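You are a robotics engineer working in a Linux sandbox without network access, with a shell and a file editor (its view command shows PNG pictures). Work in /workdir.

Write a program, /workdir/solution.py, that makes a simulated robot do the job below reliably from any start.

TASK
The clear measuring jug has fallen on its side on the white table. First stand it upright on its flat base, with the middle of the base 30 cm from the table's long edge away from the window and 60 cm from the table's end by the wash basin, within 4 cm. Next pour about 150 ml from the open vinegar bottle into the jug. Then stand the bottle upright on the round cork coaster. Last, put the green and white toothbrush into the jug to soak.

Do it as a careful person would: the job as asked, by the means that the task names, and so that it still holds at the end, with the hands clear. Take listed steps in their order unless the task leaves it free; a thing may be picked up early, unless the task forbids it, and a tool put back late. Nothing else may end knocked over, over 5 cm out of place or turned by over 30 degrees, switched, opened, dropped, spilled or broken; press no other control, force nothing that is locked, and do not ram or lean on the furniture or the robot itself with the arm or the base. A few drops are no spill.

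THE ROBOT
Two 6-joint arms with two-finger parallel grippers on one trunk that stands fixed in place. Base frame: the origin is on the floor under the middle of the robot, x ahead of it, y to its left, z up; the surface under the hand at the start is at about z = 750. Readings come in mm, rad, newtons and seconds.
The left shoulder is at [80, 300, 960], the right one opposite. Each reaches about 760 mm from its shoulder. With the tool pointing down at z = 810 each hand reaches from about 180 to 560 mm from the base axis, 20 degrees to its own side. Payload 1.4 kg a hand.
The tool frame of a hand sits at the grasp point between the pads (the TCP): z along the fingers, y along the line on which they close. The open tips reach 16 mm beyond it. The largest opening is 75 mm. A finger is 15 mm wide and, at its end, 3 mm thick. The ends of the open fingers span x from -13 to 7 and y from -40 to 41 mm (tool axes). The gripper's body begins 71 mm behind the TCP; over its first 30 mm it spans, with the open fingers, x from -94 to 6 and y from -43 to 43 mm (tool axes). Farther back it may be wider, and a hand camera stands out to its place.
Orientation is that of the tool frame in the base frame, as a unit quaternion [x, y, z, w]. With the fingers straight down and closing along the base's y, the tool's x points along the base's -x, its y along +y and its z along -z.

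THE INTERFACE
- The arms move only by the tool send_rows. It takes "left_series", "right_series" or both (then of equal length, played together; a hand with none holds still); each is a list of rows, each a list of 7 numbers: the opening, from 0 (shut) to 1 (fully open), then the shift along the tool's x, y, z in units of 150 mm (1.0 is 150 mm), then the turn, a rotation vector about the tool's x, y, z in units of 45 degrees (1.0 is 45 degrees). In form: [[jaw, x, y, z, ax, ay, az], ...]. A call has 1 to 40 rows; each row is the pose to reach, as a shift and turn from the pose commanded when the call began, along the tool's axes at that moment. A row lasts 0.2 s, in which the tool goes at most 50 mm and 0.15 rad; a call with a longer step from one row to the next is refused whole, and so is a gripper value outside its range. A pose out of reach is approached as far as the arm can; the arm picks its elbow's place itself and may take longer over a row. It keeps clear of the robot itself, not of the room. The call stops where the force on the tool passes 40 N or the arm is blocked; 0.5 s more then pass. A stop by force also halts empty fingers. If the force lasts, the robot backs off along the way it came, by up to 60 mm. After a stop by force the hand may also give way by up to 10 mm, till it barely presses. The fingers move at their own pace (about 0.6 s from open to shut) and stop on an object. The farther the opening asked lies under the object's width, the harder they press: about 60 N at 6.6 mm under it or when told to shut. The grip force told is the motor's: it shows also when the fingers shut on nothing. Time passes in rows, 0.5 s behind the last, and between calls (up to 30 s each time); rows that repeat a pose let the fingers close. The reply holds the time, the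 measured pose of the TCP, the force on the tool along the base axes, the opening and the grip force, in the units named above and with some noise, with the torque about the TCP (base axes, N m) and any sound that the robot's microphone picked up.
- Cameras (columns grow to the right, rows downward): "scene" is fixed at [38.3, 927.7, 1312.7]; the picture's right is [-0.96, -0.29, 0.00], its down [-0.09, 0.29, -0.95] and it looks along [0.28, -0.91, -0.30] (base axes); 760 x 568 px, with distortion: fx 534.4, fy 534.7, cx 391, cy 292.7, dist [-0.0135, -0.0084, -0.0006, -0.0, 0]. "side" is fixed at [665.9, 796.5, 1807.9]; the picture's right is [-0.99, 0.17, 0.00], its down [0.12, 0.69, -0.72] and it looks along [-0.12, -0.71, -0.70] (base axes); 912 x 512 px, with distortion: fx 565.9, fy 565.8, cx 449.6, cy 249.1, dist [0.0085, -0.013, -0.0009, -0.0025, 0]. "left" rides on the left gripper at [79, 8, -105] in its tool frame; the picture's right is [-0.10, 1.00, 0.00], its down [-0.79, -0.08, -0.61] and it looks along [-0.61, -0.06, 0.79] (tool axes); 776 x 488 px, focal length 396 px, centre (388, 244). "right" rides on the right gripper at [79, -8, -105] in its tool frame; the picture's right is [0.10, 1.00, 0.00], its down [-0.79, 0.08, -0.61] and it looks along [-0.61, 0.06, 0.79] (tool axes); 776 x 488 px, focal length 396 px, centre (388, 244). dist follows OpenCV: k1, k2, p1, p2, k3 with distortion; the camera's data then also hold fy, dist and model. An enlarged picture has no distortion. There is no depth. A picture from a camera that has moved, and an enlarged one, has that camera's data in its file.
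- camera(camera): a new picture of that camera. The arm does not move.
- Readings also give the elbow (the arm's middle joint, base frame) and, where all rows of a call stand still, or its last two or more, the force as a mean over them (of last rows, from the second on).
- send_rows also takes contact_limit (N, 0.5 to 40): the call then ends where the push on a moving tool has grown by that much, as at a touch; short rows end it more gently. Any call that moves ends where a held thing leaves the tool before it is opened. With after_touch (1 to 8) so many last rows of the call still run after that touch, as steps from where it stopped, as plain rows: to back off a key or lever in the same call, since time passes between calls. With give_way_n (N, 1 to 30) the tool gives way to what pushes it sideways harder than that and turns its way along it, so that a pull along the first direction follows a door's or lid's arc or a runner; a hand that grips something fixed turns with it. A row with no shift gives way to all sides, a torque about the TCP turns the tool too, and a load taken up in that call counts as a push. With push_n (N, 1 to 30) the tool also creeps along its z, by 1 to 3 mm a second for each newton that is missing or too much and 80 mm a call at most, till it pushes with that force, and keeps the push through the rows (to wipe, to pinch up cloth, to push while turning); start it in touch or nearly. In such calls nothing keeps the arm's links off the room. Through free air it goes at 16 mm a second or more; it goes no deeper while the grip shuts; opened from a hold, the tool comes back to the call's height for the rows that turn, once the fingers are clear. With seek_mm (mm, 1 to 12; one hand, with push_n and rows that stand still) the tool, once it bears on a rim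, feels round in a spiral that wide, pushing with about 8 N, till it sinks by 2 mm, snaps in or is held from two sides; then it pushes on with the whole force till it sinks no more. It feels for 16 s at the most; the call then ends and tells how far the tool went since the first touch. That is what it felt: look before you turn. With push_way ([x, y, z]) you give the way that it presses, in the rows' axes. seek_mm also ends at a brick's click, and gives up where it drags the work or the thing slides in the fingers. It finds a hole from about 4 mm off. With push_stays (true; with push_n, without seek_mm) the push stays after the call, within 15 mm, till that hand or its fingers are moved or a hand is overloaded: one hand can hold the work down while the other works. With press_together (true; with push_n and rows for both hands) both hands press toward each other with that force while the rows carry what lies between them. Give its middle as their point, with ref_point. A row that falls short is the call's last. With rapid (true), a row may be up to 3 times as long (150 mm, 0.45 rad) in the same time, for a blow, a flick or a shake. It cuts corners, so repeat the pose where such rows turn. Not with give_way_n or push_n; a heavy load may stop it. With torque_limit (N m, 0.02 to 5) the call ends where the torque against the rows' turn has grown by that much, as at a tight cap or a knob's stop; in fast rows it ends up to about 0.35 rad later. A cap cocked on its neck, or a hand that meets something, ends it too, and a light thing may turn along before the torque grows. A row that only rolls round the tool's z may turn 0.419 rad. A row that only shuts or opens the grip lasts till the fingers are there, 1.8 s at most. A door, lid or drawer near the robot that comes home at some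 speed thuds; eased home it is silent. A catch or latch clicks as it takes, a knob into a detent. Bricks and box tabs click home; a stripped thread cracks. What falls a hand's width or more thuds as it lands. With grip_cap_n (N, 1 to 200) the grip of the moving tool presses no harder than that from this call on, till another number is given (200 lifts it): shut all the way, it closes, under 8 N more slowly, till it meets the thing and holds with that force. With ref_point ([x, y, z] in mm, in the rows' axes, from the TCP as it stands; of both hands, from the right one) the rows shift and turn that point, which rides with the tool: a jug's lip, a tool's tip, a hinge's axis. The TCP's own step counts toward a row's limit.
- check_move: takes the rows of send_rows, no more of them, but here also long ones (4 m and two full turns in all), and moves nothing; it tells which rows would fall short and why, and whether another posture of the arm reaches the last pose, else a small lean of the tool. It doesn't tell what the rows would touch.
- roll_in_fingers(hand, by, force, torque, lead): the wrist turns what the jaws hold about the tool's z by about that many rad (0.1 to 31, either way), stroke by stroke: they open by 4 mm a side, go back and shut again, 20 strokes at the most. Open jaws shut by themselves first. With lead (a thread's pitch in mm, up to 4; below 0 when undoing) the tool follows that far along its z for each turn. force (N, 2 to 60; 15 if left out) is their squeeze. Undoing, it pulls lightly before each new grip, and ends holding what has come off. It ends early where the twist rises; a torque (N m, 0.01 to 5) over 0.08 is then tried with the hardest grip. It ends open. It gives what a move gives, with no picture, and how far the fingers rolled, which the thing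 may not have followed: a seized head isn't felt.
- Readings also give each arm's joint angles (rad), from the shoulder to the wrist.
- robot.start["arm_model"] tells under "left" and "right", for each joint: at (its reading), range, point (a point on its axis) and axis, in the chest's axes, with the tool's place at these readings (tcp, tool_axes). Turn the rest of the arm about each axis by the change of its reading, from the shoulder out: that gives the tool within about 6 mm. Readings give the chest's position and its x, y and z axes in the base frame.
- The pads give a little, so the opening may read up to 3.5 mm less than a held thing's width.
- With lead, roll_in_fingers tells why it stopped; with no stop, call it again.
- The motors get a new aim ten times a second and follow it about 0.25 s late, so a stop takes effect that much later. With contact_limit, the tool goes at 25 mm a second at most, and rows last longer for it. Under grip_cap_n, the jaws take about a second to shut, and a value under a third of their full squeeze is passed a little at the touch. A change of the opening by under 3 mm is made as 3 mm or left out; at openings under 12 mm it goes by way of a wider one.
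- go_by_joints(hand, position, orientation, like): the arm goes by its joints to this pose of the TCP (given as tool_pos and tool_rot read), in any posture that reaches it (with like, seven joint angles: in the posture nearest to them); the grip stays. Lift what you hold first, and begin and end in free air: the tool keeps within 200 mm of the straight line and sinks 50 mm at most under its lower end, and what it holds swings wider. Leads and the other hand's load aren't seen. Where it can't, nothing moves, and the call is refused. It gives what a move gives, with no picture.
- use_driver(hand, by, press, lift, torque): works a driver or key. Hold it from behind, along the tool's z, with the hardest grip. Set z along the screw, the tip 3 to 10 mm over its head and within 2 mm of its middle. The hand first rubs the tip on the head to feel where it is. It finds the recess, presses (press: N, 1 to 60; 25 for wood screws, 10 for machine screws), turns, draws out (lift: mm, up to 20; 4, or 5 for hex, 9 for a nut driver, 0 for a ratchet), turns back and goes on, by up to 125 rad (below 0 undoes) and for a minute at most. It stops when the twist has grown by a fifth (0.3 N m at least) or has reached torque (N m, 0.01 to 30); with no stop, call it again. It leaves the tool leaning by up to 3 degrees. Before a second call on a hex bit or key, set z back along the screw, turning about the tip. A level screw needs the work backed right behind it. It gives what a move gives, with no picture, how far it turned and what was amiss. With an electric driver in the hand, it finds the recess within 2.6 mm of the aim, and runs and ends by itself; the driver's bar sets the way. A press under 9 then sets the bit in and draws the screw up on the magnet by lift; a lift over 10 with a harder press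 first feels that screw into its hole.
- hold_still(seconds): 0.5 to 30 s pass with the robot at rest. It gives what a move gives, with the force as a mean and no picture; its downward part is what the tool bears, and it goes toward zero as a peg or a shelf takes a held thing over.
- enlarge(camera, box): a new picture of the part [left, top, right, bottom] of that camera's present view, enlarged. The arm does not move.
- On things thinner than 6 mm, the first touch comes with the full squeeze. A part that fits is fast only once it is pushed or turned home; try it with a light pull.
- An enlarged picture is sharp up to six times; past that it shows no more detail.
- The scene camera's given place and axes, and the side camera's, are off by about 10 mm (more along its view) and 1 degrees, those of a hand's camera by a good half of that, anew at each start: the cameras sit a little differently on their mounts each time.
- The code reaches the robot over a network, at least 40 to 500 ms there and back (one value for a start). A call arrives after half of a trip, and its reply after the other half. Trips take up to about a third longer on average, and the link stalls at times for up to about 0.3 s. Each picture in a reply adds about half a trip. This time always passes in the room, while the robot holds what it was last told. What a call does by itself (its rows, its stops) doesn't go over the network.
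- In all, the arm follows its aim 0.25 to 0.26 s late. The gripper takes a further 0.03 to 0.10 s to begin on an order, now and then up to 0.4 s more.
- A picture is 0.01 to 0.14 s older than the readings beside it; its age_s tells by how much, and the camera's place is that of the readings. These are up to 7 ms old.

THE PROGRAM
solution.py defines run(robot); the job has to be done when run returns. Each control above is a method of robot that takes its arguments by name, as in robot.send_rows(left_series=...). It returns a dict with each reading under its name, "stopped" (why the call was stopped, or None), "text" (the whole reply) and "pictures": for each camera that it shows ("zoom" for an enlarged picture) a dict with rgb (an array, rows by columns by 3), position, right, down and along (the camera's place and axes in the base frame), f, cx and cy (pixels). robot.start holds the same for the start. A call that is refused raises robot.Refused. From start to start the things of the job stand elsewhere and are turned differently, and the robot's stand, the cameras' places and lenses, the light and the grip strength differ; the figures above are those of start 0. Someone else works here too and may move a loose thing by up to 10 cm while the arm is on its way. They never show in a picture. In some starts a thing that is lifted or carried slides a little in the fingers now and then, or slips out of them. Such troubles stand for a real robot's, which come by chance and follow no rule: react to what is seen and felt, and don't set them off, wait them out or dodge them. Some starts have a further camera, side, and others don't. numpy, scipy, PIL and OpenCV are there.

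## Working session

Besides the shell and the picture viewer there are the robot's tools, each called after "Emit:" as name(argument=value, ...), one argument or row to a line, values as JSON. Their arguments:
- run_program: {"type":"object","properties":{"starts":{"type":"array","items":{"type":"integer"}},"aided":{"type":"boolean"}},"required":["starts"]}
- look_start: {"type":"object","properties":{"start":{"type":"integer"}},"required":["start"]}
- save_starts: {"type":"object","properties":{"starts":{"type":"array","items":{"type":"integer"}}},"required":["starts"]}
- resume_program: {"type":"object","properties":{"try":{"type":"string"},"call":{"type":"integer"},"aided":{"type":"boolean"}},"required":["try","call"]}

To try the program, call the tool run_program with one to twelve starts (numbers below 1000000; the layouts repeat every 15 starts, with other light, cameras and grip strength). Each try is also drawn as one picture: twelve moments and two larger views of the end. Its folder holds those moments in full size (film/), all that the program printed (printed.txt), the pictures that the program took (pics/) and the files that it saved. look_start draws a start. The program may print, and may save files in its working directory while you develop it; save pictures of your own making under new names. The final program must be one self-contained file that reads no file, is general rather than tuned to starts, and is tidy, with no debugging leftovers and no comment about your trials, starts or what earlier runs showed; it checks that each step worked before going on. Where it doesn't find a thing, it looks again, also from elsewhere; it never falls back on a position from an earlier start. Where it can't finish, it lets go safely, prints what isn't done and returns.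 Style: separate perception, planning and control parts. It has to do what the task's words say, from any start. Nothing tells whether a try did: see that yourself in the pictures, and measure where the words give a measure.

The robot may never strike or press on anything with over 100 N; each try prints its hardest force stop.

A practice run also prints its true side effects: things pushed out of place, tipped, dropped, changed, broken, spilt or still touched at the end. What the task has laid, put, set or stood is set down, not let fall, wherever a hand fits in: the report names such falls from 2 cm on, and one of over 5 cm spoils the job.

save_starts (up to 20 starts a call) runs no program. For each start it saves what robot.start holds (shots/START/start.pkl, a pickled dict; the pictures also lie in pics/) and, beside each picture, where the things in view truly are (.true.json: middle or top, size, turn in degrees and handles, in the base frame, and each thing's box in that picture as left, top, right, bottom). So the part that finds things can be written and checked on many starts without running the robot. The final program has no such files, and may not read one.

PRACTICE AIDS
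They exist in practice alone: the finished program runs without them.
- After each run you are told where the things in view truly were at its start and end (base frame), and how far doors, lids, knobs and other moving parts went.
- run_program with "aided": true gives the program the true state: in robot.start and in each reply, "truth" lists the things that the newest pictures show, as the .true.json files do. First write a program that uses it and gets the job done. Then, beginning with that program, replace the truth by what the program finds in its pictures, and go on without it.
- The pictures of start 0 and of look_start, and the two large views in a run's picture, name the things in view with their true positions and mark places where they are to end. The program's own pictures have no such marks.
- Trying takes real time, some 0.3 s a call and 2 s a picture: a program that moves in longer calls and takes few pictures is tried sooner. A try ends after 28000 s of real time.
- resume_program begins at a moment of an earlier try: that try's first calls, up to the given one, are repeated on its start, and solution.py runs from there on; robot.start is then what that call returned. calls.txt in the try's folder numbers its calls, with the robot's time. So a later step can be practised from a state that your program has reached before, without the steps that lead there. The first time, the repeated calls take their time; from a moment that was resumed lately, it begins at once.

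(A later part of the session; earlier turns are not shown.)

View /workdir/view/a.png

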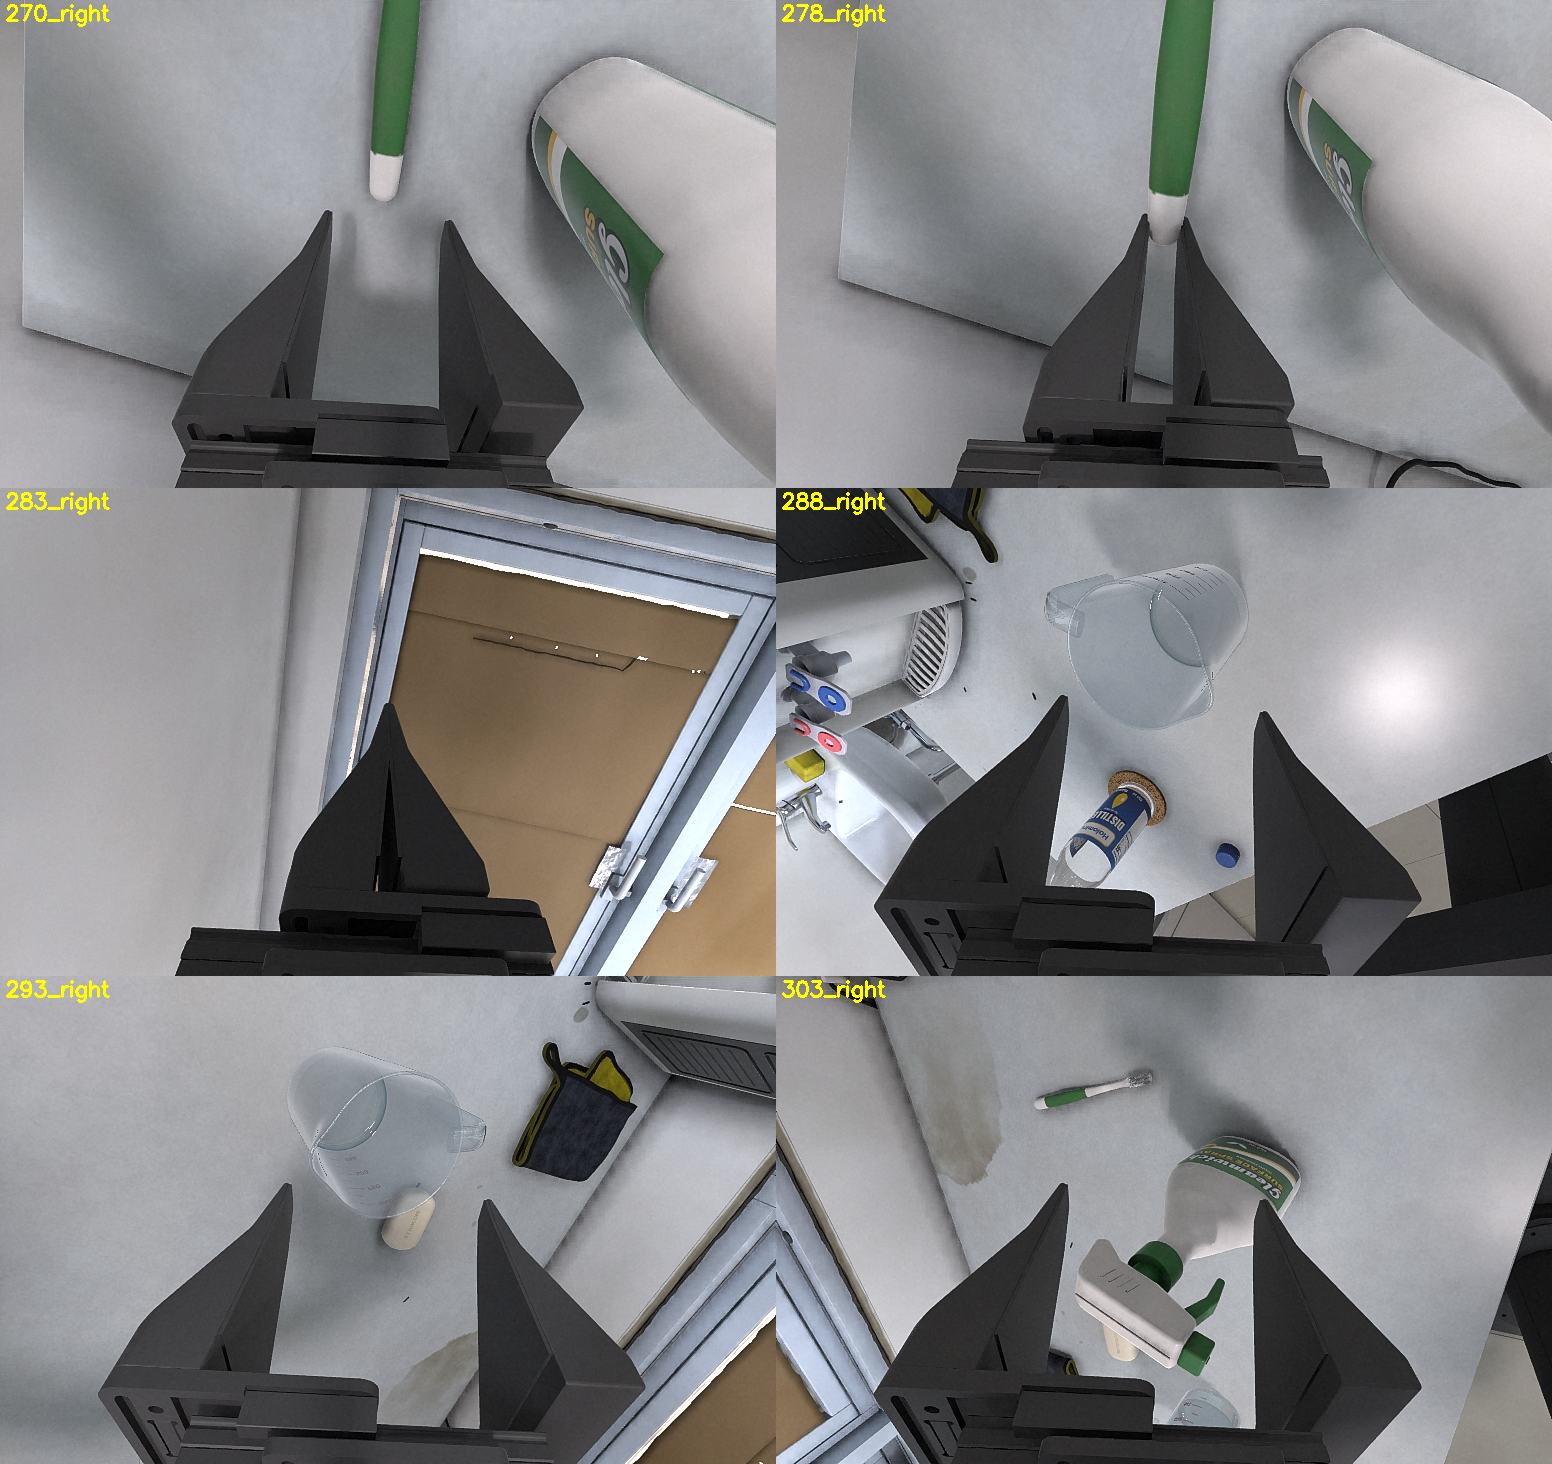

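```bash
cd /workdir; ls; ls runs | tail -20; wc -l src/*.py; cat src/c_plans.py
```

```text
__pycache__
build.sh
dev
pics
runs
shots
solution.py
src
start0
view
032_start100
032_start101
032_start102
032_start103
032_start104
033_start102
034_start102
035_start102
036_start104
036_start45
036_start46
036_start48
036_start49
037_start48
038_start45
039_start110
039_start111
039_start112
039_start113
039_start114
   231 src/a_geometry.py
   349 src/b_perception.py
   376 src/b_things.py
    61 src/b_vinegar.py
   319 src/c_planning.py
   318 src/c_plans.py
   240 src/d_control.py
   568 src/e_job.py
     7 src/f_run.py
  2469 total
def backed(poses, lengths):
    """Tool poses (..., 4, 4) drawn back along the fingers by each of the lengths: (..., n, 4, 4)."""
    return poses[..., None, :, :] @ shift(-np.outer(lengths, UP))


def raised(poses, heights):
    return shift(np.outer(heights, UP)) @ poses[..., None, :, :]


def gap_to(clouds, points):
    """The least distance from each set of points (..., n, 3) to the clouds, up to 100."""
    tree = cKDTree(np.vstack(list(clouds) + [[[0, 0, -1000]]]))
    return np.minimum(tree.query(points, distance_upper_bound=100)[0].min(-1), 100)


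def fits_hand(grasps, shape, opening, least):
    """Which grasps (tool poses in the thing's frame) let the open hand come in without touching the thing."""
    hand, tree = hand_spheres("left", opening), cKDTree(shape.points(4.0))
    gap = tree.query(apply(backed(grasps, (0, 15, 30)), hand[:, :3]))[0] - hand[:, 3]
    return (gap[..., :FINGER_SPHERES].min((1, 2)) > least) & (gap[..., FINGER_SPHERES:].min((1, 2)) > 7)


Handling = collections.namedtuple("Handling", [
    "opening",      # with which the hand comes
    "standoffs",    # the distances from which it looks again
    "press",        # how far it sinks before it shuts, so that the fingertips surely touch the table
    "held",         # the range of its opening once the thing is held
    "mass",         # in kg
    "low",          # how much lower than elsewhere the fingers may go
    "lift",         # how high the thing is lifted
    "rest"])        # the height of the thing's origin when it rests on the table
HANDLING = {"jug": Handling(38.0, (80, 34), 0.0, (-1, 13), 0.12, 25.0, 60.0, 0.0),
            "bottle": Handling(MAX_OPENING, (85, 52), 0.0, (58, 70), 0.68, 25.0, 170.0, 0.0),
            "brush": Handling(44.0, (90, 35), 5.0, (3, 18), 0.0, 60.0, 80.0, Brush.AXIS_Z)}


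def rim_grasps():
    """Pinches of the wall at the rim, clear of handle and spout, with the fingers slanted along the rim."""
    pinches = [pose(about(1, Jug.TAPER) @ tool_axes(-UP, [way, 0, 0]) @ about(1, -slant), [58, 0, 134])
               for way in (1, -1) for slant in np.radians([0, 20, 35, 45, 55])]
    places = np.radians(np.r_[45:136:15, -135:-44:15])
    grasps = np.array([pose(about(2, place)) @ pinch for place in places for pinch in pinches])
    return grasps[fits_hand(grasps, Jug, HANDLING["jug"].opening, 1.5)]


def handle_grasps(jug):
    """Grips across the handle of the jug as it lies, no deeper than the table lets the fingertips go."""
    opening, slants = HANDLING["jug"].opening, np.radians(np.arange(-45, 46, 15))
    grasps = np.array([pose(about(0, slant) @ tool_axes([0, side, 0], [way, 0, 0]), [93.5, 0, z])
                       for side, way, slant, z in itertools.product((1, -1), (1, -1), slants, (60, 80, 100))])
    tips = apply(jug @ grasps, list(itertools.product((-9, 7), (-opening / 2 - 2, opening / 2 + 2), [15])))
    back = np.maximum(TABLE_Z + 1 - tips[..., 2].min(1), 0) / np.maximum(-(jug @ grasps)[:, 2, 2], 0.1)
    grasps = (grasps @ shift(-np.outer(back, UP)))[back < 17]
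    return grasps[fits_hand(grasps, Jug, opening, 1.5)]


def bottle_grasps():
    """Grips round the body from the side, the fingers along x and a little downward."""
    grasps = np.array([pose(about(1, dip) @ tool_axes([1, 0, 0], [0, way, 0]), [0, 0, height]) @ shift([0, 0, 4])
                       for way in (1, -1) for height in (92, 106) for dip in np.radians([10, 18, 25, 34])])
    return grasps[fits_hand(grasps, Bottle, MAX_OPENING, 1.0)]


def camera_is_up(grasp):
    return grasp[2, 0] > 0


def brush_grasps():
    """Grips across the handle near its end, the fingers slanted toward the head."""
    grasps = []
    for x, way, slant in itertools.product((-84, -72), (1, -1), np.radians([-15, 0, 12, 24, 36])):
        R = about(1, -slant) @ tool_axes(-UP, [0, way, 0])
        lowest = (np.array([[-9, 0, 13], [0, 0, 16], [7, 0, 16]]) @ R[2]).min()
        grasps.append(pose(R, np.array([x, 0, 0]) - R[:, 2] * (lowest + Brush.AXIS_Z - 1.5) / R[2, 2]))
    return np.array(grasps)


def rate_pick(space, name, tools):
    way_in = backed(tools, np.linspace(HANDLING[name].standoffs[0], 0, 4))
    ease = space.rate(np.concatenate([way_in, raised(tools, (25, 50))], -3), HANDLING[name].low)
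    return ease * space.roominess(way_in[..., 0, :, :])


def rate_place(space, name, tools):
    way_out = backed(tools, np.linspace(0, HANDLING[name].standoffs[0], 4))
    ease = space.rate(np.concatenate([raised(tools, (50, 25)), way_out], -3), HANDLING[name].low)
    return ease * space.roominess(way_out[..., -1, :, :])


def ranked(rating, count):
    """Index tuples of the best ratings above zero."""
    order = np.argsort(-rating, axis=None)[:count]
    return [np.unravel_index(k, rating.shape) for k in order if rating.flat[k] > 0]


def best_rating(options):
    return options[0][0] if options else -1.0


def joint_rating(*ratings):
    """Mostly the worst of the ratings; the others decide between equals."""
    ratings = np.broadcast_arrays(*ratings)
    return np.min(ratings, axis=0) * (1 + 0.3 * np.mean(np.clip(ratings, 0, 1), axis=0))


def jug_goals(scene):
    """The jug's poses at its place, and how well each leaves room round it; the handle should not face the bottle."""
    goals = pose(about(2, np.radians(np.arange(0, 360, 10))), scene.jug_place)
    room = (gap_to(scene.clouds(without=("jug", "brush")), apply(goals, Jug.points(15))) - 8) / 35
    return goals, np.minimum(room, 1.0 - 0.35 * np.maximum(0, goals[:, :3, 0] @ unit([-0.5, 1, 0])))


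def plan_jug(space, scene, goals, liking):
    """Options (rating, grasp), best first, for taking the jug to one of the goals: by the rim, else by the handle."""
    for grasps, worth in ((rim_grasps(), 1.0), (handle_grasps(scene["jug"]), 0.05)):
        pick = rate_pick(space, "jug", scene["jug"] @ grasps)
        grasps, pick = grasps[pick > 0], pick[pick > 0]
        if len(grasps) and len(goals):
            rating = joint_rating(pick[:, None], rate_place(space, "jug", goals @ grasps[:, None]), liking).max(1)
            if rating.max() > 0:
                return [(worth * rating[k], grasps[k]) for k, in ranked(rating, 5)]
    return []


def rate_jug_places(space, scene, resting):
    """How well the jug can be taken by its rim where it rests in each of the poses."""
    return np.max([rate_pick(space, "jug", resting @ grasp) for grasp in rim_grasps()[::2]], axis=0)


def spun(T, step=10):
    return T @ pose(about(2, np.radians(np.arange(0, 360, step))))


class Pour:
    """The held bottle's poses as it tips toward a heading, its lip as low over the jug as bottle and hand allow."""
    TILTS = np.radians(np.arange(0, 111, 5))
    LIP = np.array([Bottle.LIP_RADIUS, 0, Bottle.HEIGHT])
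    SHORT = np.interp(np.degrees(TILTS), [0, 15, 45, 110], [120, 100, 20, 20])     # of the jug's middle
    LEAST = np.interp(np.degrees(TILTS), [0, 60], [Bottle.HEIGHT + HANDLING["bottle"].lift, Jug.HEIGHT + 28])

    def __init__(self, grasp, spin, way):
        self.way, self.spin = way, spin
        hand = hand_spheres("left", 2 * Bottle.RADIUS)
        body = np.vstack([Bottle.points(6.0), skin(apply(grasp, hand[:, :3]), hand[:, 3] + 6)]) @ about(2, spin).T
        body = (body - self.LIP) @ np.swapaxes(about(1, self.TILTS), 1, 2)
        aside = np.maximum(np.hypot(body[..., 0] - self.SHORT[:, None], body[..., 1]) - Jug.RIM_RADIUS - 8, 0)
        allowed = np.where(aside < 14, Jug.HEIGHT + np.sqrt(np.maximum(14 ** 2 - aside ** 2, 0)), 42)
        heights = (allowed - body[..., 2]).max(1)
        self.heights = np.maximum(np.maximum.accumulate(heights[::-1])[::-1], self.LEAST)

    def poses(self, jug, degrees):
        """Bottle poses (ways, tilts, 4, 4)."""
        way, tilts = np.asarray(self.way)[..., None], np.radians(degrees)
        lip = jug[:3, 3] - np.interp(tilts, self.TILTS, self.SHORT)[:, None] * heading(way)
        lip = lip + np.interp(tilts, self.TILTS, self.heights)[:, None] * UP
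        return pose(about(2, way) @ about(1, tilts), lip) @ shift(-self.LIP) @ pose(about(2, self.spin))


def plan_pour(space, scene, grasp):
    """Options (rating, pour), best first."""
    ways = np.radians(np.arange(0, 360, 15))
    spins = np.radians(np.arange(-90, 91, 22.5)) - np.arctan2(grasp[1, 2], grasp[0, 2])
    handle_and_spout = np.vstack([Jug.HANDLE, [-Jug.RIM_RADIUS - Jug.SPOUT, 0, Jug.HEIGHT]])
    others = scene.clouds(without=("bottle", "jug")) + [apply(scene["jug"], handle_and_spout)]
    toward_watcher = heading(ways) @ unit((space.other_shoulder - scene["jug"][:3, 3]) * [0.3, 1, 0])
    open_view = np.interp(toward_watcher, [-1, -0.5, 0, 1], [0.05, 0.3, 0.75, 1.0])
    rating = []
    for spin in spins:
        pour = Pour(grasp, spin, ways)
        bottles = pour.poses(scene["jug"], np.arange(0, 101, 10))
        room = gap_to(others, apply(bottles, Bottle.points(25))).min(-1)
        drop = np.interp(np.radians(70), pour.TILTS, pour.heights) - Jug.HEIGHT
        ease = space.rate(bottles @ grasp, wanted=16.0)
        rating.append(joint_rating(ease, (room - 8) / 14, min(1, 45 / drop), open_view))
    rating = np.array(rating)
    return [(rating[k, m], Pour(grasp, spins[k], ways[m])) for k, m in ranked(rating, 8)]


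class Dose:
    """How far to tip the bottle next: each degree frees about as much vinegar, which runs out over some seconds."""
    FIRST, LAST, ML_PER_DEGREE, LAG = 68.0, 102.0, 25.0, 3.5

    def __init__(self, amount):
        self.amount, self.tilt, self.pending, self.flowing, self.steps = amount, self.FIRST, 0.0, False, 0

    def restart(self, amount):
        """Go on from a settled amount; a top-up goes back to the last tilt and at least one step further."""
        self.amount, self.pending, self.steps = amount, 0.3 * self.pending, 0

    def advance(self):
        if self.flowing:
            wanted = np.clip(0.7 * (AMOUNT_ML - self.amount) + 5, 15, 60)
            step = np.clip((wanted - self.pending) / self.ML_PER_DEGREE, 0, 2)
        else:
            step = (3.0 if self.tilt < 76 else 2.0) if self.amount < 70 else 1.0
        self.tilt, self.pending, self.steps = self.tilt + step, self.pending + step * self.ML_PER_DEGREE, self.steps + 1

    def note(self, reading, seconds):
        """Take in the gauge's reading; where it lags far behind, go by what should have run."""
        run = self.pending * (1 - np.exp(-seconds / self.LAG))
        self.pending -= run
        self.flowing = self.flowing or reading > self.amount + 8
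        if self.flowing:
            self.amount = max(reading, self.amount + run * (0.4 if reading > self.amount - 8 else 1.0))

    @property
    def complete(self):
        enough = self.flowing and self.steps > 0 and self.amount + 0.6 * self.pending + 7 > AMOUNT_ML
        return enough or self.tilt > self.LAST


def plan_set_down(space, name, goals, grasp, liking=1.0):
    """Options (rating, goal), best first."""
    rating = joint_rating(rate_place(space, name, goals @ grasp), liking)
    return [(rating[k], goals[k]) for k, in ranked(rating, 8)]


def coaster_goals(scene):
    return spun(shift(scene["coaster"][:3, 3] + Coaster.HEIGHT * UP))


def plan_coaster(space, scene, grasp):
    return plan_set_down(space, "bottle", coaster_goals(scene), grasp)


def resting_goals(scene, name, origin, textures):
    """Poses in which a thing rests on the table round its first pose, and how well each keeps near and in the clear."""
    place = np.r_[origin[:2, 3], TABLE_Z]
    rests = [shift(HANDLING[name].rest * UP)] + [shift(-place) @ origin] * (name == "jug" and not is_upright(origin))
    offsets = np.vstack([[0, 0, 0], circle(60, 0, 6), circle(120, 0, 12), circle(180, 0, 12)])
    goals = (spun(shift(place + offsets)[:, None], 20)[:, :, None] @ np.array(rests)).reshape(-1, 4, 4)
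    points, area = apply(goals, Scene.SHAPES[name].points(20)), scene.area()
    inside = ((points[..., :2] > area[:, 0]) & (points[..., :2] < area[:, 1] - 60)).all((1, 2))
    away = np.hypot(*(goals[:, :2, 3] - place[:2]).T)
    plain = np.max([texture.plain_share(points * [1, 1, 0]) for texture in textures], axis=0)
    missing = [lathe([0, 50], [0, 150], 15) * [1, 1, 0] + np.r_[last[:2], TABLE_Z]
               for other, last in scene.sought.items()
               if last is not None and scene[other] is None and other != "brush"]
    rating = np.min([(gap_to(scene.clouds(without=(name,)), points) - 8) / 30, 0.2 + gap_to(missing, points) / 20,
                     1 - away / 400, np.where(away < 1, 1, 0.1 + 0.9 * plain ** 12)], axis=0)
    return goals[inside & (rating > 0)], rating[inside & (rating > 0)]


def bottle_holds(space, scene, needs):
    """The ways (space, grasp, rating) of holding the bottle with which all the plans in needs can be carried out."""
    for grasp in bottle_grasps():
        for sign in (1, -1) if camera_is_up(grasp) else (0,):
            ratings = [0.7 if sign else 1.0]
            for plan in needs:
                if ratings[-1] > 0:
                    ratings.append(min(best_rating(plan(space.rolled(sign), scene, grasp)), 1.0))
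            if ratings[-1] > 0:
                yield space.rolled(sign), grasp, ratings


def plan_bottle(space, scene, needs):
    """Options (rating, grasp), best first, for taking the bottle."""
    options = []
    for room, grasp, ratings in bottle_holds(space, scene, needs):
        grasps = spun(np.eye(4)) @ grasp
        rating = joint_rating(rate_pick(room, "bottle", scene["bottle"] @ grasps), *ratings)
        options += [(rating[k], grasps[k]) for k, in ranked(rating, 3)]
    return sorted(options, key=lambda option: -option[0])[:8]


def rate_bottle_places(space, scene, standing, needs):
    """How well the bottle can be taken, from any side, where it stands in each of the poses."""
    rating = np.full(len(standing), -1.0)
    for room, grasp, ratings in bottle_holds(space, scene, needs):
        rating = np.maximum(rating, np.minimum(rate_pick(room, "bottle", standing @ grasp), min(ratings)))
    return np.where(distance(standing[:, None], standing) < 1, rating, -1.0).max(1)


def brush_goals(scene):
    """Poses of the brush with its head on the jug's floor and its handle leaning toward the far rim."""
    ways, leans, spins = np.meshgrid(np.radians(np.arange(0, 360, 20)), np.radians([6, 15, 24]),
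                                     np.radians(np.arange(0, 360, 30)), indexing="ij")
    R = about(2, ways) @ about(1, np.pi / 2 - leans) @ about(0, spins)
    head = scene["jug"][:3, 3] + heading(ways) * 30 + (Jug.FLOOR + 7) * UP
    spout = np.abs(heading(ways) @ scene["jug"][:3, 0])
    liking = 1 - 1.2 * (0.42 - leans) - 0.05 * spout
    return (pose(R, head) @ shift([-Brush.HALF, 0, 0])).reshape(-1, 4, 4), liking.ravel()


def plan_dip(space, scene, grasp):
    """Options (rating, goal), best first, for lowering the brush into the jug from above its rim."""
    goals, liking = brush_goals(scene)
    tools = goals @ grasp
    way = np.concatenate([raised(tools, np.linspace(Jug.HEIGHT + 25, 0, 5)), backed(tools, (25, 50))], -3)
    rating = joint_rating(space.rate(way, wanted=16.0), liking)
    return [(rating[k], goals[k]) for k, in ranked(rating, 8)]


def rate_brush_grasps(space, scene, lying):
    """How well each grasp takes the brush from each of its lying poses into the jug: (poses, grasps)."""
    grasps = brush_grasps()
    pick = rate_pick(space, "brush", lying[:, None] @ grasps)
    dip = [best_rating(plan_dip(space, scene, g)) if p > 0 else -1 for g, p in zip(grasps, pick.max(0))]
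    return joint_rating(pick, dip)


def rate_brush_places(space, scene, lying):
    return rate_brush_grasps(space, scene, lying).max(1)


def plan_brush(space, scene):
    """Options (rating, grasp), best first, for a grasp with which the brush goes into the jug."""
    rating, grasps = rate_brush_grasps(space, scene, scene["brush"][None])[0], brush_grasps()
    return [(rating[k], grasps[k]) for k, in ranked(rating, 4)]


def plan_brush_move(space, scene):
    """Options (rating, grasp), best first, for just taking the brush up."""
    grasps = np.concatenate([shift([x, 0, 0]) @ brush_grasps() for x in (0, 40, 90)])
    rating = joint_rating(rate_pick(space, "brush", scene["brush"] @ grasps), 1 - np.abs(grasps[:, 0, 2]))
    return [(rating[k], grasps[k]) for k, in ranked(rating, 4)]
```

```bash
cd /workdir; cat src/c_planning.py
```

```text
# ======================================================================================
# Planning
# ======================================================================================

STAND = np.array([[-110, -470, 790], [150, 470, 857.0]])       # the plate that carries the arms
MAST = np.array([[-40, 0, 850], [-40, 0, 1700.0]])
JOINT_SLACK = 0.07
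CLUTTER = 8.0                                                   # added to the table, for the low things on it
SAG_PER_KG, MOST_SAG = 90.0, 79.0                               # with more sag the robot takes the arm as blocked
PARKED = np.array([0, -0.3, 1.3, 1.3, np.pi / 2, 0])


def hand_spheres(side, opening):
    """Spheres (x, y, z, radius) that cover a hand, in its tool frame; the fingers come first."""
    levels = [(11, 3, (2, -4)), (0, 4, (2, -9)), (-14, 5, (1, -10, -20)), (-28, 7, (0, -16, -32)),
              (-43, 9, (-2, -20, -37, -54)), (-58, 11, (-4, -24, -44, -64, -84))]
    fingers = [(x, s * (opening / 2 + r), z, r) for s in (-1, 1) for z, r, xs in levels for x in xs]
    plate = [(x, y, -77, 15) for x in (-82, -63, -44, -25, -6) for y in (-31, -10, 10, 31)]
    motors = [(-44, 0, z, 34) for z in (-105, -135, -165, -180)] + [(-83, 0, -97, 16)]
    y = 8 if side == "left" else -8
    camera = [(x, y, -120, 10) for x in (0, 18, 36, 54)] + [(80, y, -119, 21)]
    return np.array(fingers + plate + motors + camera, float)


FINGER_SPHERES = 38


def arm_spheres(kinematics, hand, q):
    """Centres (..., n, 3) and radii of spheres over the hand, the wrist and the two long links."""
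    points, link, T = kinematics.chain(q)
    shoulder, elbow, end, wrist = np.moveaxis(points, -2, 0)
    links = [(wrist - 70 * link[..., 0], 46), (wrist + 40 * link[..., 0], 30), (end, 46)]
    links += [(elbow + s * (end - elbow), 44) for s in (0.8, 0.6, 0.4, 0.2)] + [(elbow, 56)]
    links += [(shoulder + s * (elbow - shoulder), 40) for s in (0.8, 0.6, 0.4, 0.2)]
    centres = np.concatenate([apply(T, hand[:, :3]), np.stack([c for c, _ in links], -2)], -2)
    return centres, np.r_[hand[:, 3], [r for _, r in links]]


def skin(centres, radii):
    """Points on the surfaces of spheres."""
    directions = unit([v for v in itertools.product((-1, 0, 1), repeat=3) if any(v)])
    return (centres[..., None, :] + radii[:, None, None] * directions).reshape(-1, 3)


def with_sag(points, kg):
    """Points on an arm, and where the robot takes them to be: a loaded arm hangs below its command."""
    return np.vstack([points, points + SAG_PER_KG * kg * UP]) if abs(kg) > 0.1 else points


def segment_distance(points, a, b):
    a, b = a[..., None, :], b[..., None, :]
    s = np.clip(((points - a) * (b - a)).sum(-1) / ((b - a) ** 2).sum(-1), 0, 1)
    return np.linalg.norm(points - a - s[..., None] * (b - a), axis=-1)


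class Space:
    """The free space of one arm, with what it holds, among the things on the table and the other arm."""

    def __init__(self, arm, other, other_q, clouds, limits, opening, load=None, kg=0.0):
        self.kinematics, self.limits, self.other_shoulder, self.kg = arm.kinematics, limits, other.kinematics.base, kg
        self.hand = hand_spheres(arm.side, opening)
        self.own, self.roll_sign = len(self.hand), 0
        if load is not None:
            self.hand = np.vstack([self.hand, np.c_[load, np.zeros(len(load))]])
        self.tree = cKDTree(np.vstack(list(clouds) + [[[0, 0, -1000]]]))
        self.other_spheres = arm_spheres(other.kinematics, hand_spheres(other.side, MAX_OPENING), other_q)
        centres, radii = self.other_spheres
        column = other.kinematics.base + [[10, 0, 0], [0, 0, -60]]
        self.other = cKDTree(with_sag(skin(np.vstack([centres, column]), np.r_[radii, 55, 55]), other.load - kg))

    def rolled(self, sign):
        """This space with the wrist rolled to one side only: camera uppermost, it cannot change sides while level."""
        space = copy.copy(self)
        space.roll_sign = sign
        return space

    def clearance(self, q, low=0.0, enough=60.0):
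        """The least gap to anything, up to enough; the table counts as lower by low for fingers and load."""
        q = np.asarray(q, float)
        centres, radii = arm_spheres(self.kinematics, self.hand, q)
        held = len(self.hand)
        height = centres[..., 2] - TABLE_Z - CLUTTER
        height[..., :FINGER_SPHERES] += low
        height[..., self.own:held] += low
        gap = np.minimum(height, (self.limits[:, 3] - centres @ self.limits[:, :3].T).min(-1))
        outside = np.maximum(STAND[0] - centres, centres - STAND[1])
        gap = np.minimum(gap, np.linalg.norm(np.maximum(outside, 0), axis=-1))
        gap = np.minimum(gap, segment_distance(centres, *MAST) - 45)
        for tree, extra in ((self.tree, 0), (self.other, 20)):
            gap = np.minimum(gap, tree.query(centres, distance_upper_bound=enough + 75)[0] - extra)
        gap = (gap - radii).min(-1)

        shoulder, elbow, end, _ = np.moveaxis(self.kinematics.chain(q)[0], -2, 0)
        base = self.kinematics.base
        near, size = centres[..., :held + 3, :], radii[:held + 3]
        own = np.minimum(segment_distance(near, base + [10, 0, 0], base - [0, 0, 100]) - 48,
                         segment_distance(near, shoulder, elbow) - 30) - size
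        front = np.r_[:FINGER_SPHERES, self.own - 5:held]
        fore = segment_distance(centres[..., front, :], elbow, end) - 30 - radii[front]
        return np.minimum(np.minimum(gap, enough), np.minimum(own.min(-1), fore.min(-1)) + 10)

    def sag(self, q):
        """By how much the load draws the tool below its command."""
        points, link, T = self.kinematics.chain(q)
        levers = ((T[..., None, :3, 3] - points[..., :3, :]) * np.cross(link[..., None, :, 1], UP)).sum(-1)
        return 9.81e-3 * self.kg * (levers ** 2 / STIFFNESS[1:4]).sum(-1)

    def solve(self, T):
        """Joint angles for tool poses, and whether they are within easy reach."""
        q, slack = self.kinematics.inverse(T)
        return q, slack > JOINT_SLACK

    def rate(self, poses, low=0.0, wanted=30.0):
        """How easily the tool goes through each series of poses (..., n, 4, 4): 1 is with ease, below 0 not at all."""
        q, slack = self.kinematics.inverse(poses)
        slack = slack.min(-1) - JOINT_SLACK
        smooth = np.abs(np.diff(q, axis=-2)).max((-1, -2)) < 0.45
        rating = np.where(smooth & (q[..., 0, 5] * self.roll_sign >= 0), np.minimum(slack / 0.3, 1), -1.0)
        rating = np.min([rating, np.sin(q[..., 4]).min(-1) / 0.35, (MOST_SAG - self.sag(q).max(-1)) / 14], axis=0)
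        for part in np.array_split(np.flatnonzero(rating > 0), 1 + rating.size // 400):
            if len(part):
                gap = self.clearance(q.reshape(-1, *q.shape[-2:])[part], low, wanted).min(-1)
                rating.flat[part] = np.minimum(rating.flat[part], (gap - 4) / (wanted - 4))
        return rating

    def roominess(self, tools, enough=130.0):
        """From 0.6 to 1, by how far the hand stays from the things: each is best come at from its open side."""
        gaps = self.tree.query(apply(tools, self.hand[:self.own:4, :3]), distance_upper_bound=enough)[0]
        return 0.6 + 0.4 * np.minimum(gaps.min(-1) / enough, 1)

    def levelled(self, q, up):
        """Postures near q in which the tool's direction up is plumb."""
        T = self.kinematics.forward(q)
        now = T[..., :3, :3] @ up
        T[..., :3, :3] = turn(unit(np.cross(now, UP)) * np.arccos(np.clip(now[..., 2:], -1, 1))) @ T[..., :3, :3]
        return self.kinematics.inverse(T)

    def leg(self, a, b, up=None):
        """Postures from a to b, or None where they leave the arm's reach."""
        q = np.linspace(a, b, int(np.abs(b - a).max() / 0.04) + 3)
        if up is None:
            return q
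        q, slack = self.levelled(q, up)
        least = min(JOINT_SLACK / 2, slack[0], slack[-1])
        return q if slack.min() >= least and np.abs(np.diff(q, axis=0)).max() < 0.2 else None

    def is_free(self, q, ends, margin):
        """Whether postures keep the margin; near the ends (posture, gap) that gap is enough."""
        if q is None:
            return False
        need = np.min([np.minimum(margin, gap - 2 + 20 * np.abs(q - end).max(-1)) for end, gap in ends], axis=0)
        return all((self.clearance(q[part], enough=margin + 1) >= need[part]).all()
                   for part in (slice(3, None, 6), slice(None)) if len(q[part]))

    def route(self, start, goal, up=None, margin=25.0, tries=500):
        """A free path of postures, by a tree grown from both ends and then cut short; None if there is none."""
        ends = [(q, max(float(self.clearance(q)), -5.0)) for q in (start, goal)]

        def free(a, b):
            return self.is_free(self.leg(a, b, up), ends, margin)

        corners = [start, goal] if free(start, goal) else self.search(start, goal, up, margin, tries, free)
        if corners is None:
            return None
        path, i = [], 0
        while i < len(corners) - 1:
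            j = next(j for j in range(len(corners) - 1, i, -1) if j == i + 1 or free(corners[i], corners[j]))
            path.append(self.leg(corners[i], corners[j], up))
            i = j
        return np.vstack(path)

    def search(self, start, goal, up, margin, tries, free):
        rng = np.random.default_rng(0)
        count = 12 * tries
        spread = np.linspace(0.15, 0.9, count)[:, None]
        via = start + rng.uniform(0, 1, (count, 1)) * (goal - start) + spread * rng.normal(size=(count, 6))
        slack = self.kinematics.slack(via)
        if up is not None:
            via, slack = self.levelled(via, up)
        via = via[slack > JOINT_SLACK][:3 * tries]
        via = via[self.clearance(via) > margin + 5][:tries]
        length = np.linalg.norm(via - start, axis=1) + np.linalg.norm(via - goal, axis=1)
        trees = [[[start]], [[goal]]]
        for q in via[np.argsort(length)]:
            ways = []
            for tree in trees:
                nearest = sorted(tree, key=lambda way: np.linalg.norm(way[-1] - q))[:2]
                options = [tree[0]] + [way for way in nearest if way is not tree[0]]
                way = next((way for way in options if free(way[-1], q)), None)
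                if way is not None:
                    tree.append(way + [q])
                    ways.append(tree[-1])
            if len(ways) == 2:
                return ways[0] + ways[1][-2::-1]
        return None


def in_frame(points):
    """Whether points, given in a hand camera's axes, are in its picture and clear of the open fingers."""
    depth = np.maximum(points[..., 2], 1)
    x, y = np.abs(points[..., 0]) / depth, points[..., 1] / depth
    return (x < 0.9) & (-0.56 < y) & (y < 0.36) & ~((y > -0.16) & (0.2 < x) & (x < 0.52 + 1.05 * y))


def viewing_postures(space, mount, now, points, eye, count=10000):
    """Free postures, best first, whose camera shows the points from about the eye, or else from farther round them."""
    rng, middle = np.random.default_rng(1), points.mean(0)
    offset = rng.normal(size=(count, 3)) * np.geomspace(12, 200, count)[:, None]
    swing = rng.normal(size=count) * rng.permutation(np.geomspace(0.03, 1.2, count))
    eyes = middle + about(2, swing) @ (eye - middle) + offset
    aim = np.c_[rng.normal(0, 0.15, count), rng.normal(-0.24, 0.1, count), np.ones(count)]
    R = tool_axes(middle - eyes, np.cross(middle - eyes, rng.normal(size=(count, 3))))
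    cameras = pose(R @ np.swapaxes(tool_axes(aim, np.cross(aim, [1, 0, 0])), 1, 2), eyes)
    q, ok = space.solve(cameras @ inverse(mount))
    framed = in_frame(apply(inverse(cameras), points))
    cost = np.linalg.norm(offset, axis=1) / 50 + 2.5 * np.abs(swing)
    cost += 2 * np.linalg.norm(aim[:, :2] - [0, -0.24], axis=1) + 10 * (1 - framed.mean(1))
    cost += 3 * np.maximum(0, np.abs(q[:, 4] - np.pi / 2) - 1.0) + 0.3 * np.linalg.norm(q - now, axis=1)
    order, found = np.flatnonzero(ok)[np.argsort(cost[ok])], []
    centres, radii = (part[space.other_spheres[1] > 12] for part in space.other_spheres)
    for part in np.array_split(order, 1 + len(order) // 300):
        if not len(part) or len(found) > 20 and cost[part[0]] > np.sort(cost[found])[20]:
            break
        part = part[space.clearance(q[part], enough=36.0) > 35]
        hidden = (segment_distance(centres, cameras[part, None, :3, 3], points[None]) < radii).any(-1)
        cost[part] += 10 * (framed[part] & hidden).mean(1)
        found += list(part)
    return q[sorted(found, key=lambda k: cost[k])]


def way_up(space, tool, height):
    """Poses that raise the tool as far as the arm can, a little aslant where that keeps it clearer of the things."""
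    ways = np.vstack([[0, 0, 0], circle(0.4, 0, 8)]) + UP
    poses = shift(ways[:, None] * np.linspace(0, height, 17)[:, None]) @ tool
    q, slack = space.kinematics.inverse(poses)
    reached = np.cumprod(slack >= np.minimum(JOINT_SLACK / 2, slack[:, :1]), axis=1) > 0
    gaps = space.clearance(q[:, 1:], low=100, enough=25)
    gaps = gaps + np.minimum.accumulate(gaps, axis=1)
    best = (((gaps + 20) * reached[:, 1:]).mean(1) + 3 * (np.arange(len(ways)) == 0)).argmax()
    return poses[best, reached[best]]


class Scene:
    """Where the table and the things on it were last seen."""
    SHAPES = {"jug": Jug, "bottle": Bottle, "brush": Brush, "sprayer": Sprayer, "coaster": Coaster}
    TALL = ("jug", "bottle", "sprayer")
    TOLERANCES = {"jug": (22.0, 33.0), "bottle": (16.0, 28.0)}       # for their places: at first, and once accepted

    def __init__(self):
        self.corner, self.poses, self.vinegar = None, {}, 0.0
        self.sought = dict.fromkeys(self.SHAPES)      # things to be looked for, with the place where each last was
        self.accepted = set()                         # things that are not to be set anew for a few mm

    def __getitem__(self, name):
        return self.poses.get(name)

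    def __setitem__(self, name, T):
        if T is not None:
            self.poses[name] = T
            self.sought.pop(name, None)

    def doubt(self, *names):
        """These things are likely where they were, but have to be seen again."""
        self.sought.update({name: self[name][:3, 3] for name in names if name in self.poses})

    def lose(self, name):
        self.doubt(name)
        self.poses.pop(name, None)

    def lost_tall(self):
        return [name for name in self.TALL if name in self.sought and name not in self.poses]

    @property
    def jug_place(self):
        return apply(self.corner, [[FROM_LONG_EDGE, -FROM_END, 0]])[0]

    def area(self, near=None, reach=190.0):
        """The bounds in x and in y of the part of the table that is worked on, or of its part round a place."""
        bounds = np.array(WORK_AREA)
        if self.corner is not None:
            bounds[0], bounds[1, 1] = self.corner[0, 3] + np.array([10, WORK_DEPTH]), self.corner[1, 3] - 10
        if near is None:
            return bounds
        return np.clip(np.clip(near[:2], *bounds.T)[:, None] + [-reach, reach], bounds[:, :1], bounds[:, 1:])

    def clouds(self, without=()):
        return [apply(T, self.SHAPES[name].points()) for name, T in self.poses.items() if name not in without]

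    def ceiling(self, name, near):
        """A layer of points as high as a thing, over where it may stand."""
        return area_grid(TABLE_Z + self.SHAPES[name].HEIGHT, 25.0, self.area(near, 140.0)).reshape(-1, 3)

    def limits(self):
        """Half spaces that keep the arms off the dispenser, the basin and the wall."""
        if self.corner is None:
            return np.array([[1, 0, 0, 660], [0, 1, 0, 800], [0, -1, 0, 560.0]])
        across, along, corner = self.corner[:3, 0], self.corner[:3, 1], self.corner[:3, 3]
        return np.array([[*across, across @ corner + WORK_DEPTH],
                         [*along, along @ corner + 150],
                         [*-along, 1250 - along @ corner]])

    def stands_at(self, name, place):
        T, tolerance = self[name], self.TOLERANCES[name][name in self.accepted]
        return T is not None and is_upright(T) and np.hypot(*(T[:3, 3] - place)[:2]) < tolerance

    def jug_in_place(self):
        return self.corner is not None and self.stands_at("jug", self.jug_place)

    def bottle_on_coaster(self):
        return self["coaster"] is not None and self.stands_at("bottle", self["coaster"][:3, 3])

    def brush_in_jug(self):
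        jug, brush = self["jug"], self["brush"]
        if jug is None or brush is None or not is_upright(jug):
            return False
        x, y, z = apply(inverse(jug) @ brush, [[Brush.HALF, 0, 0]])[0]
        return np.hypot(x, y) < Jug.BASE_RADIUS and z < 25 and abs(brush[2, 0]) > 0.5
```

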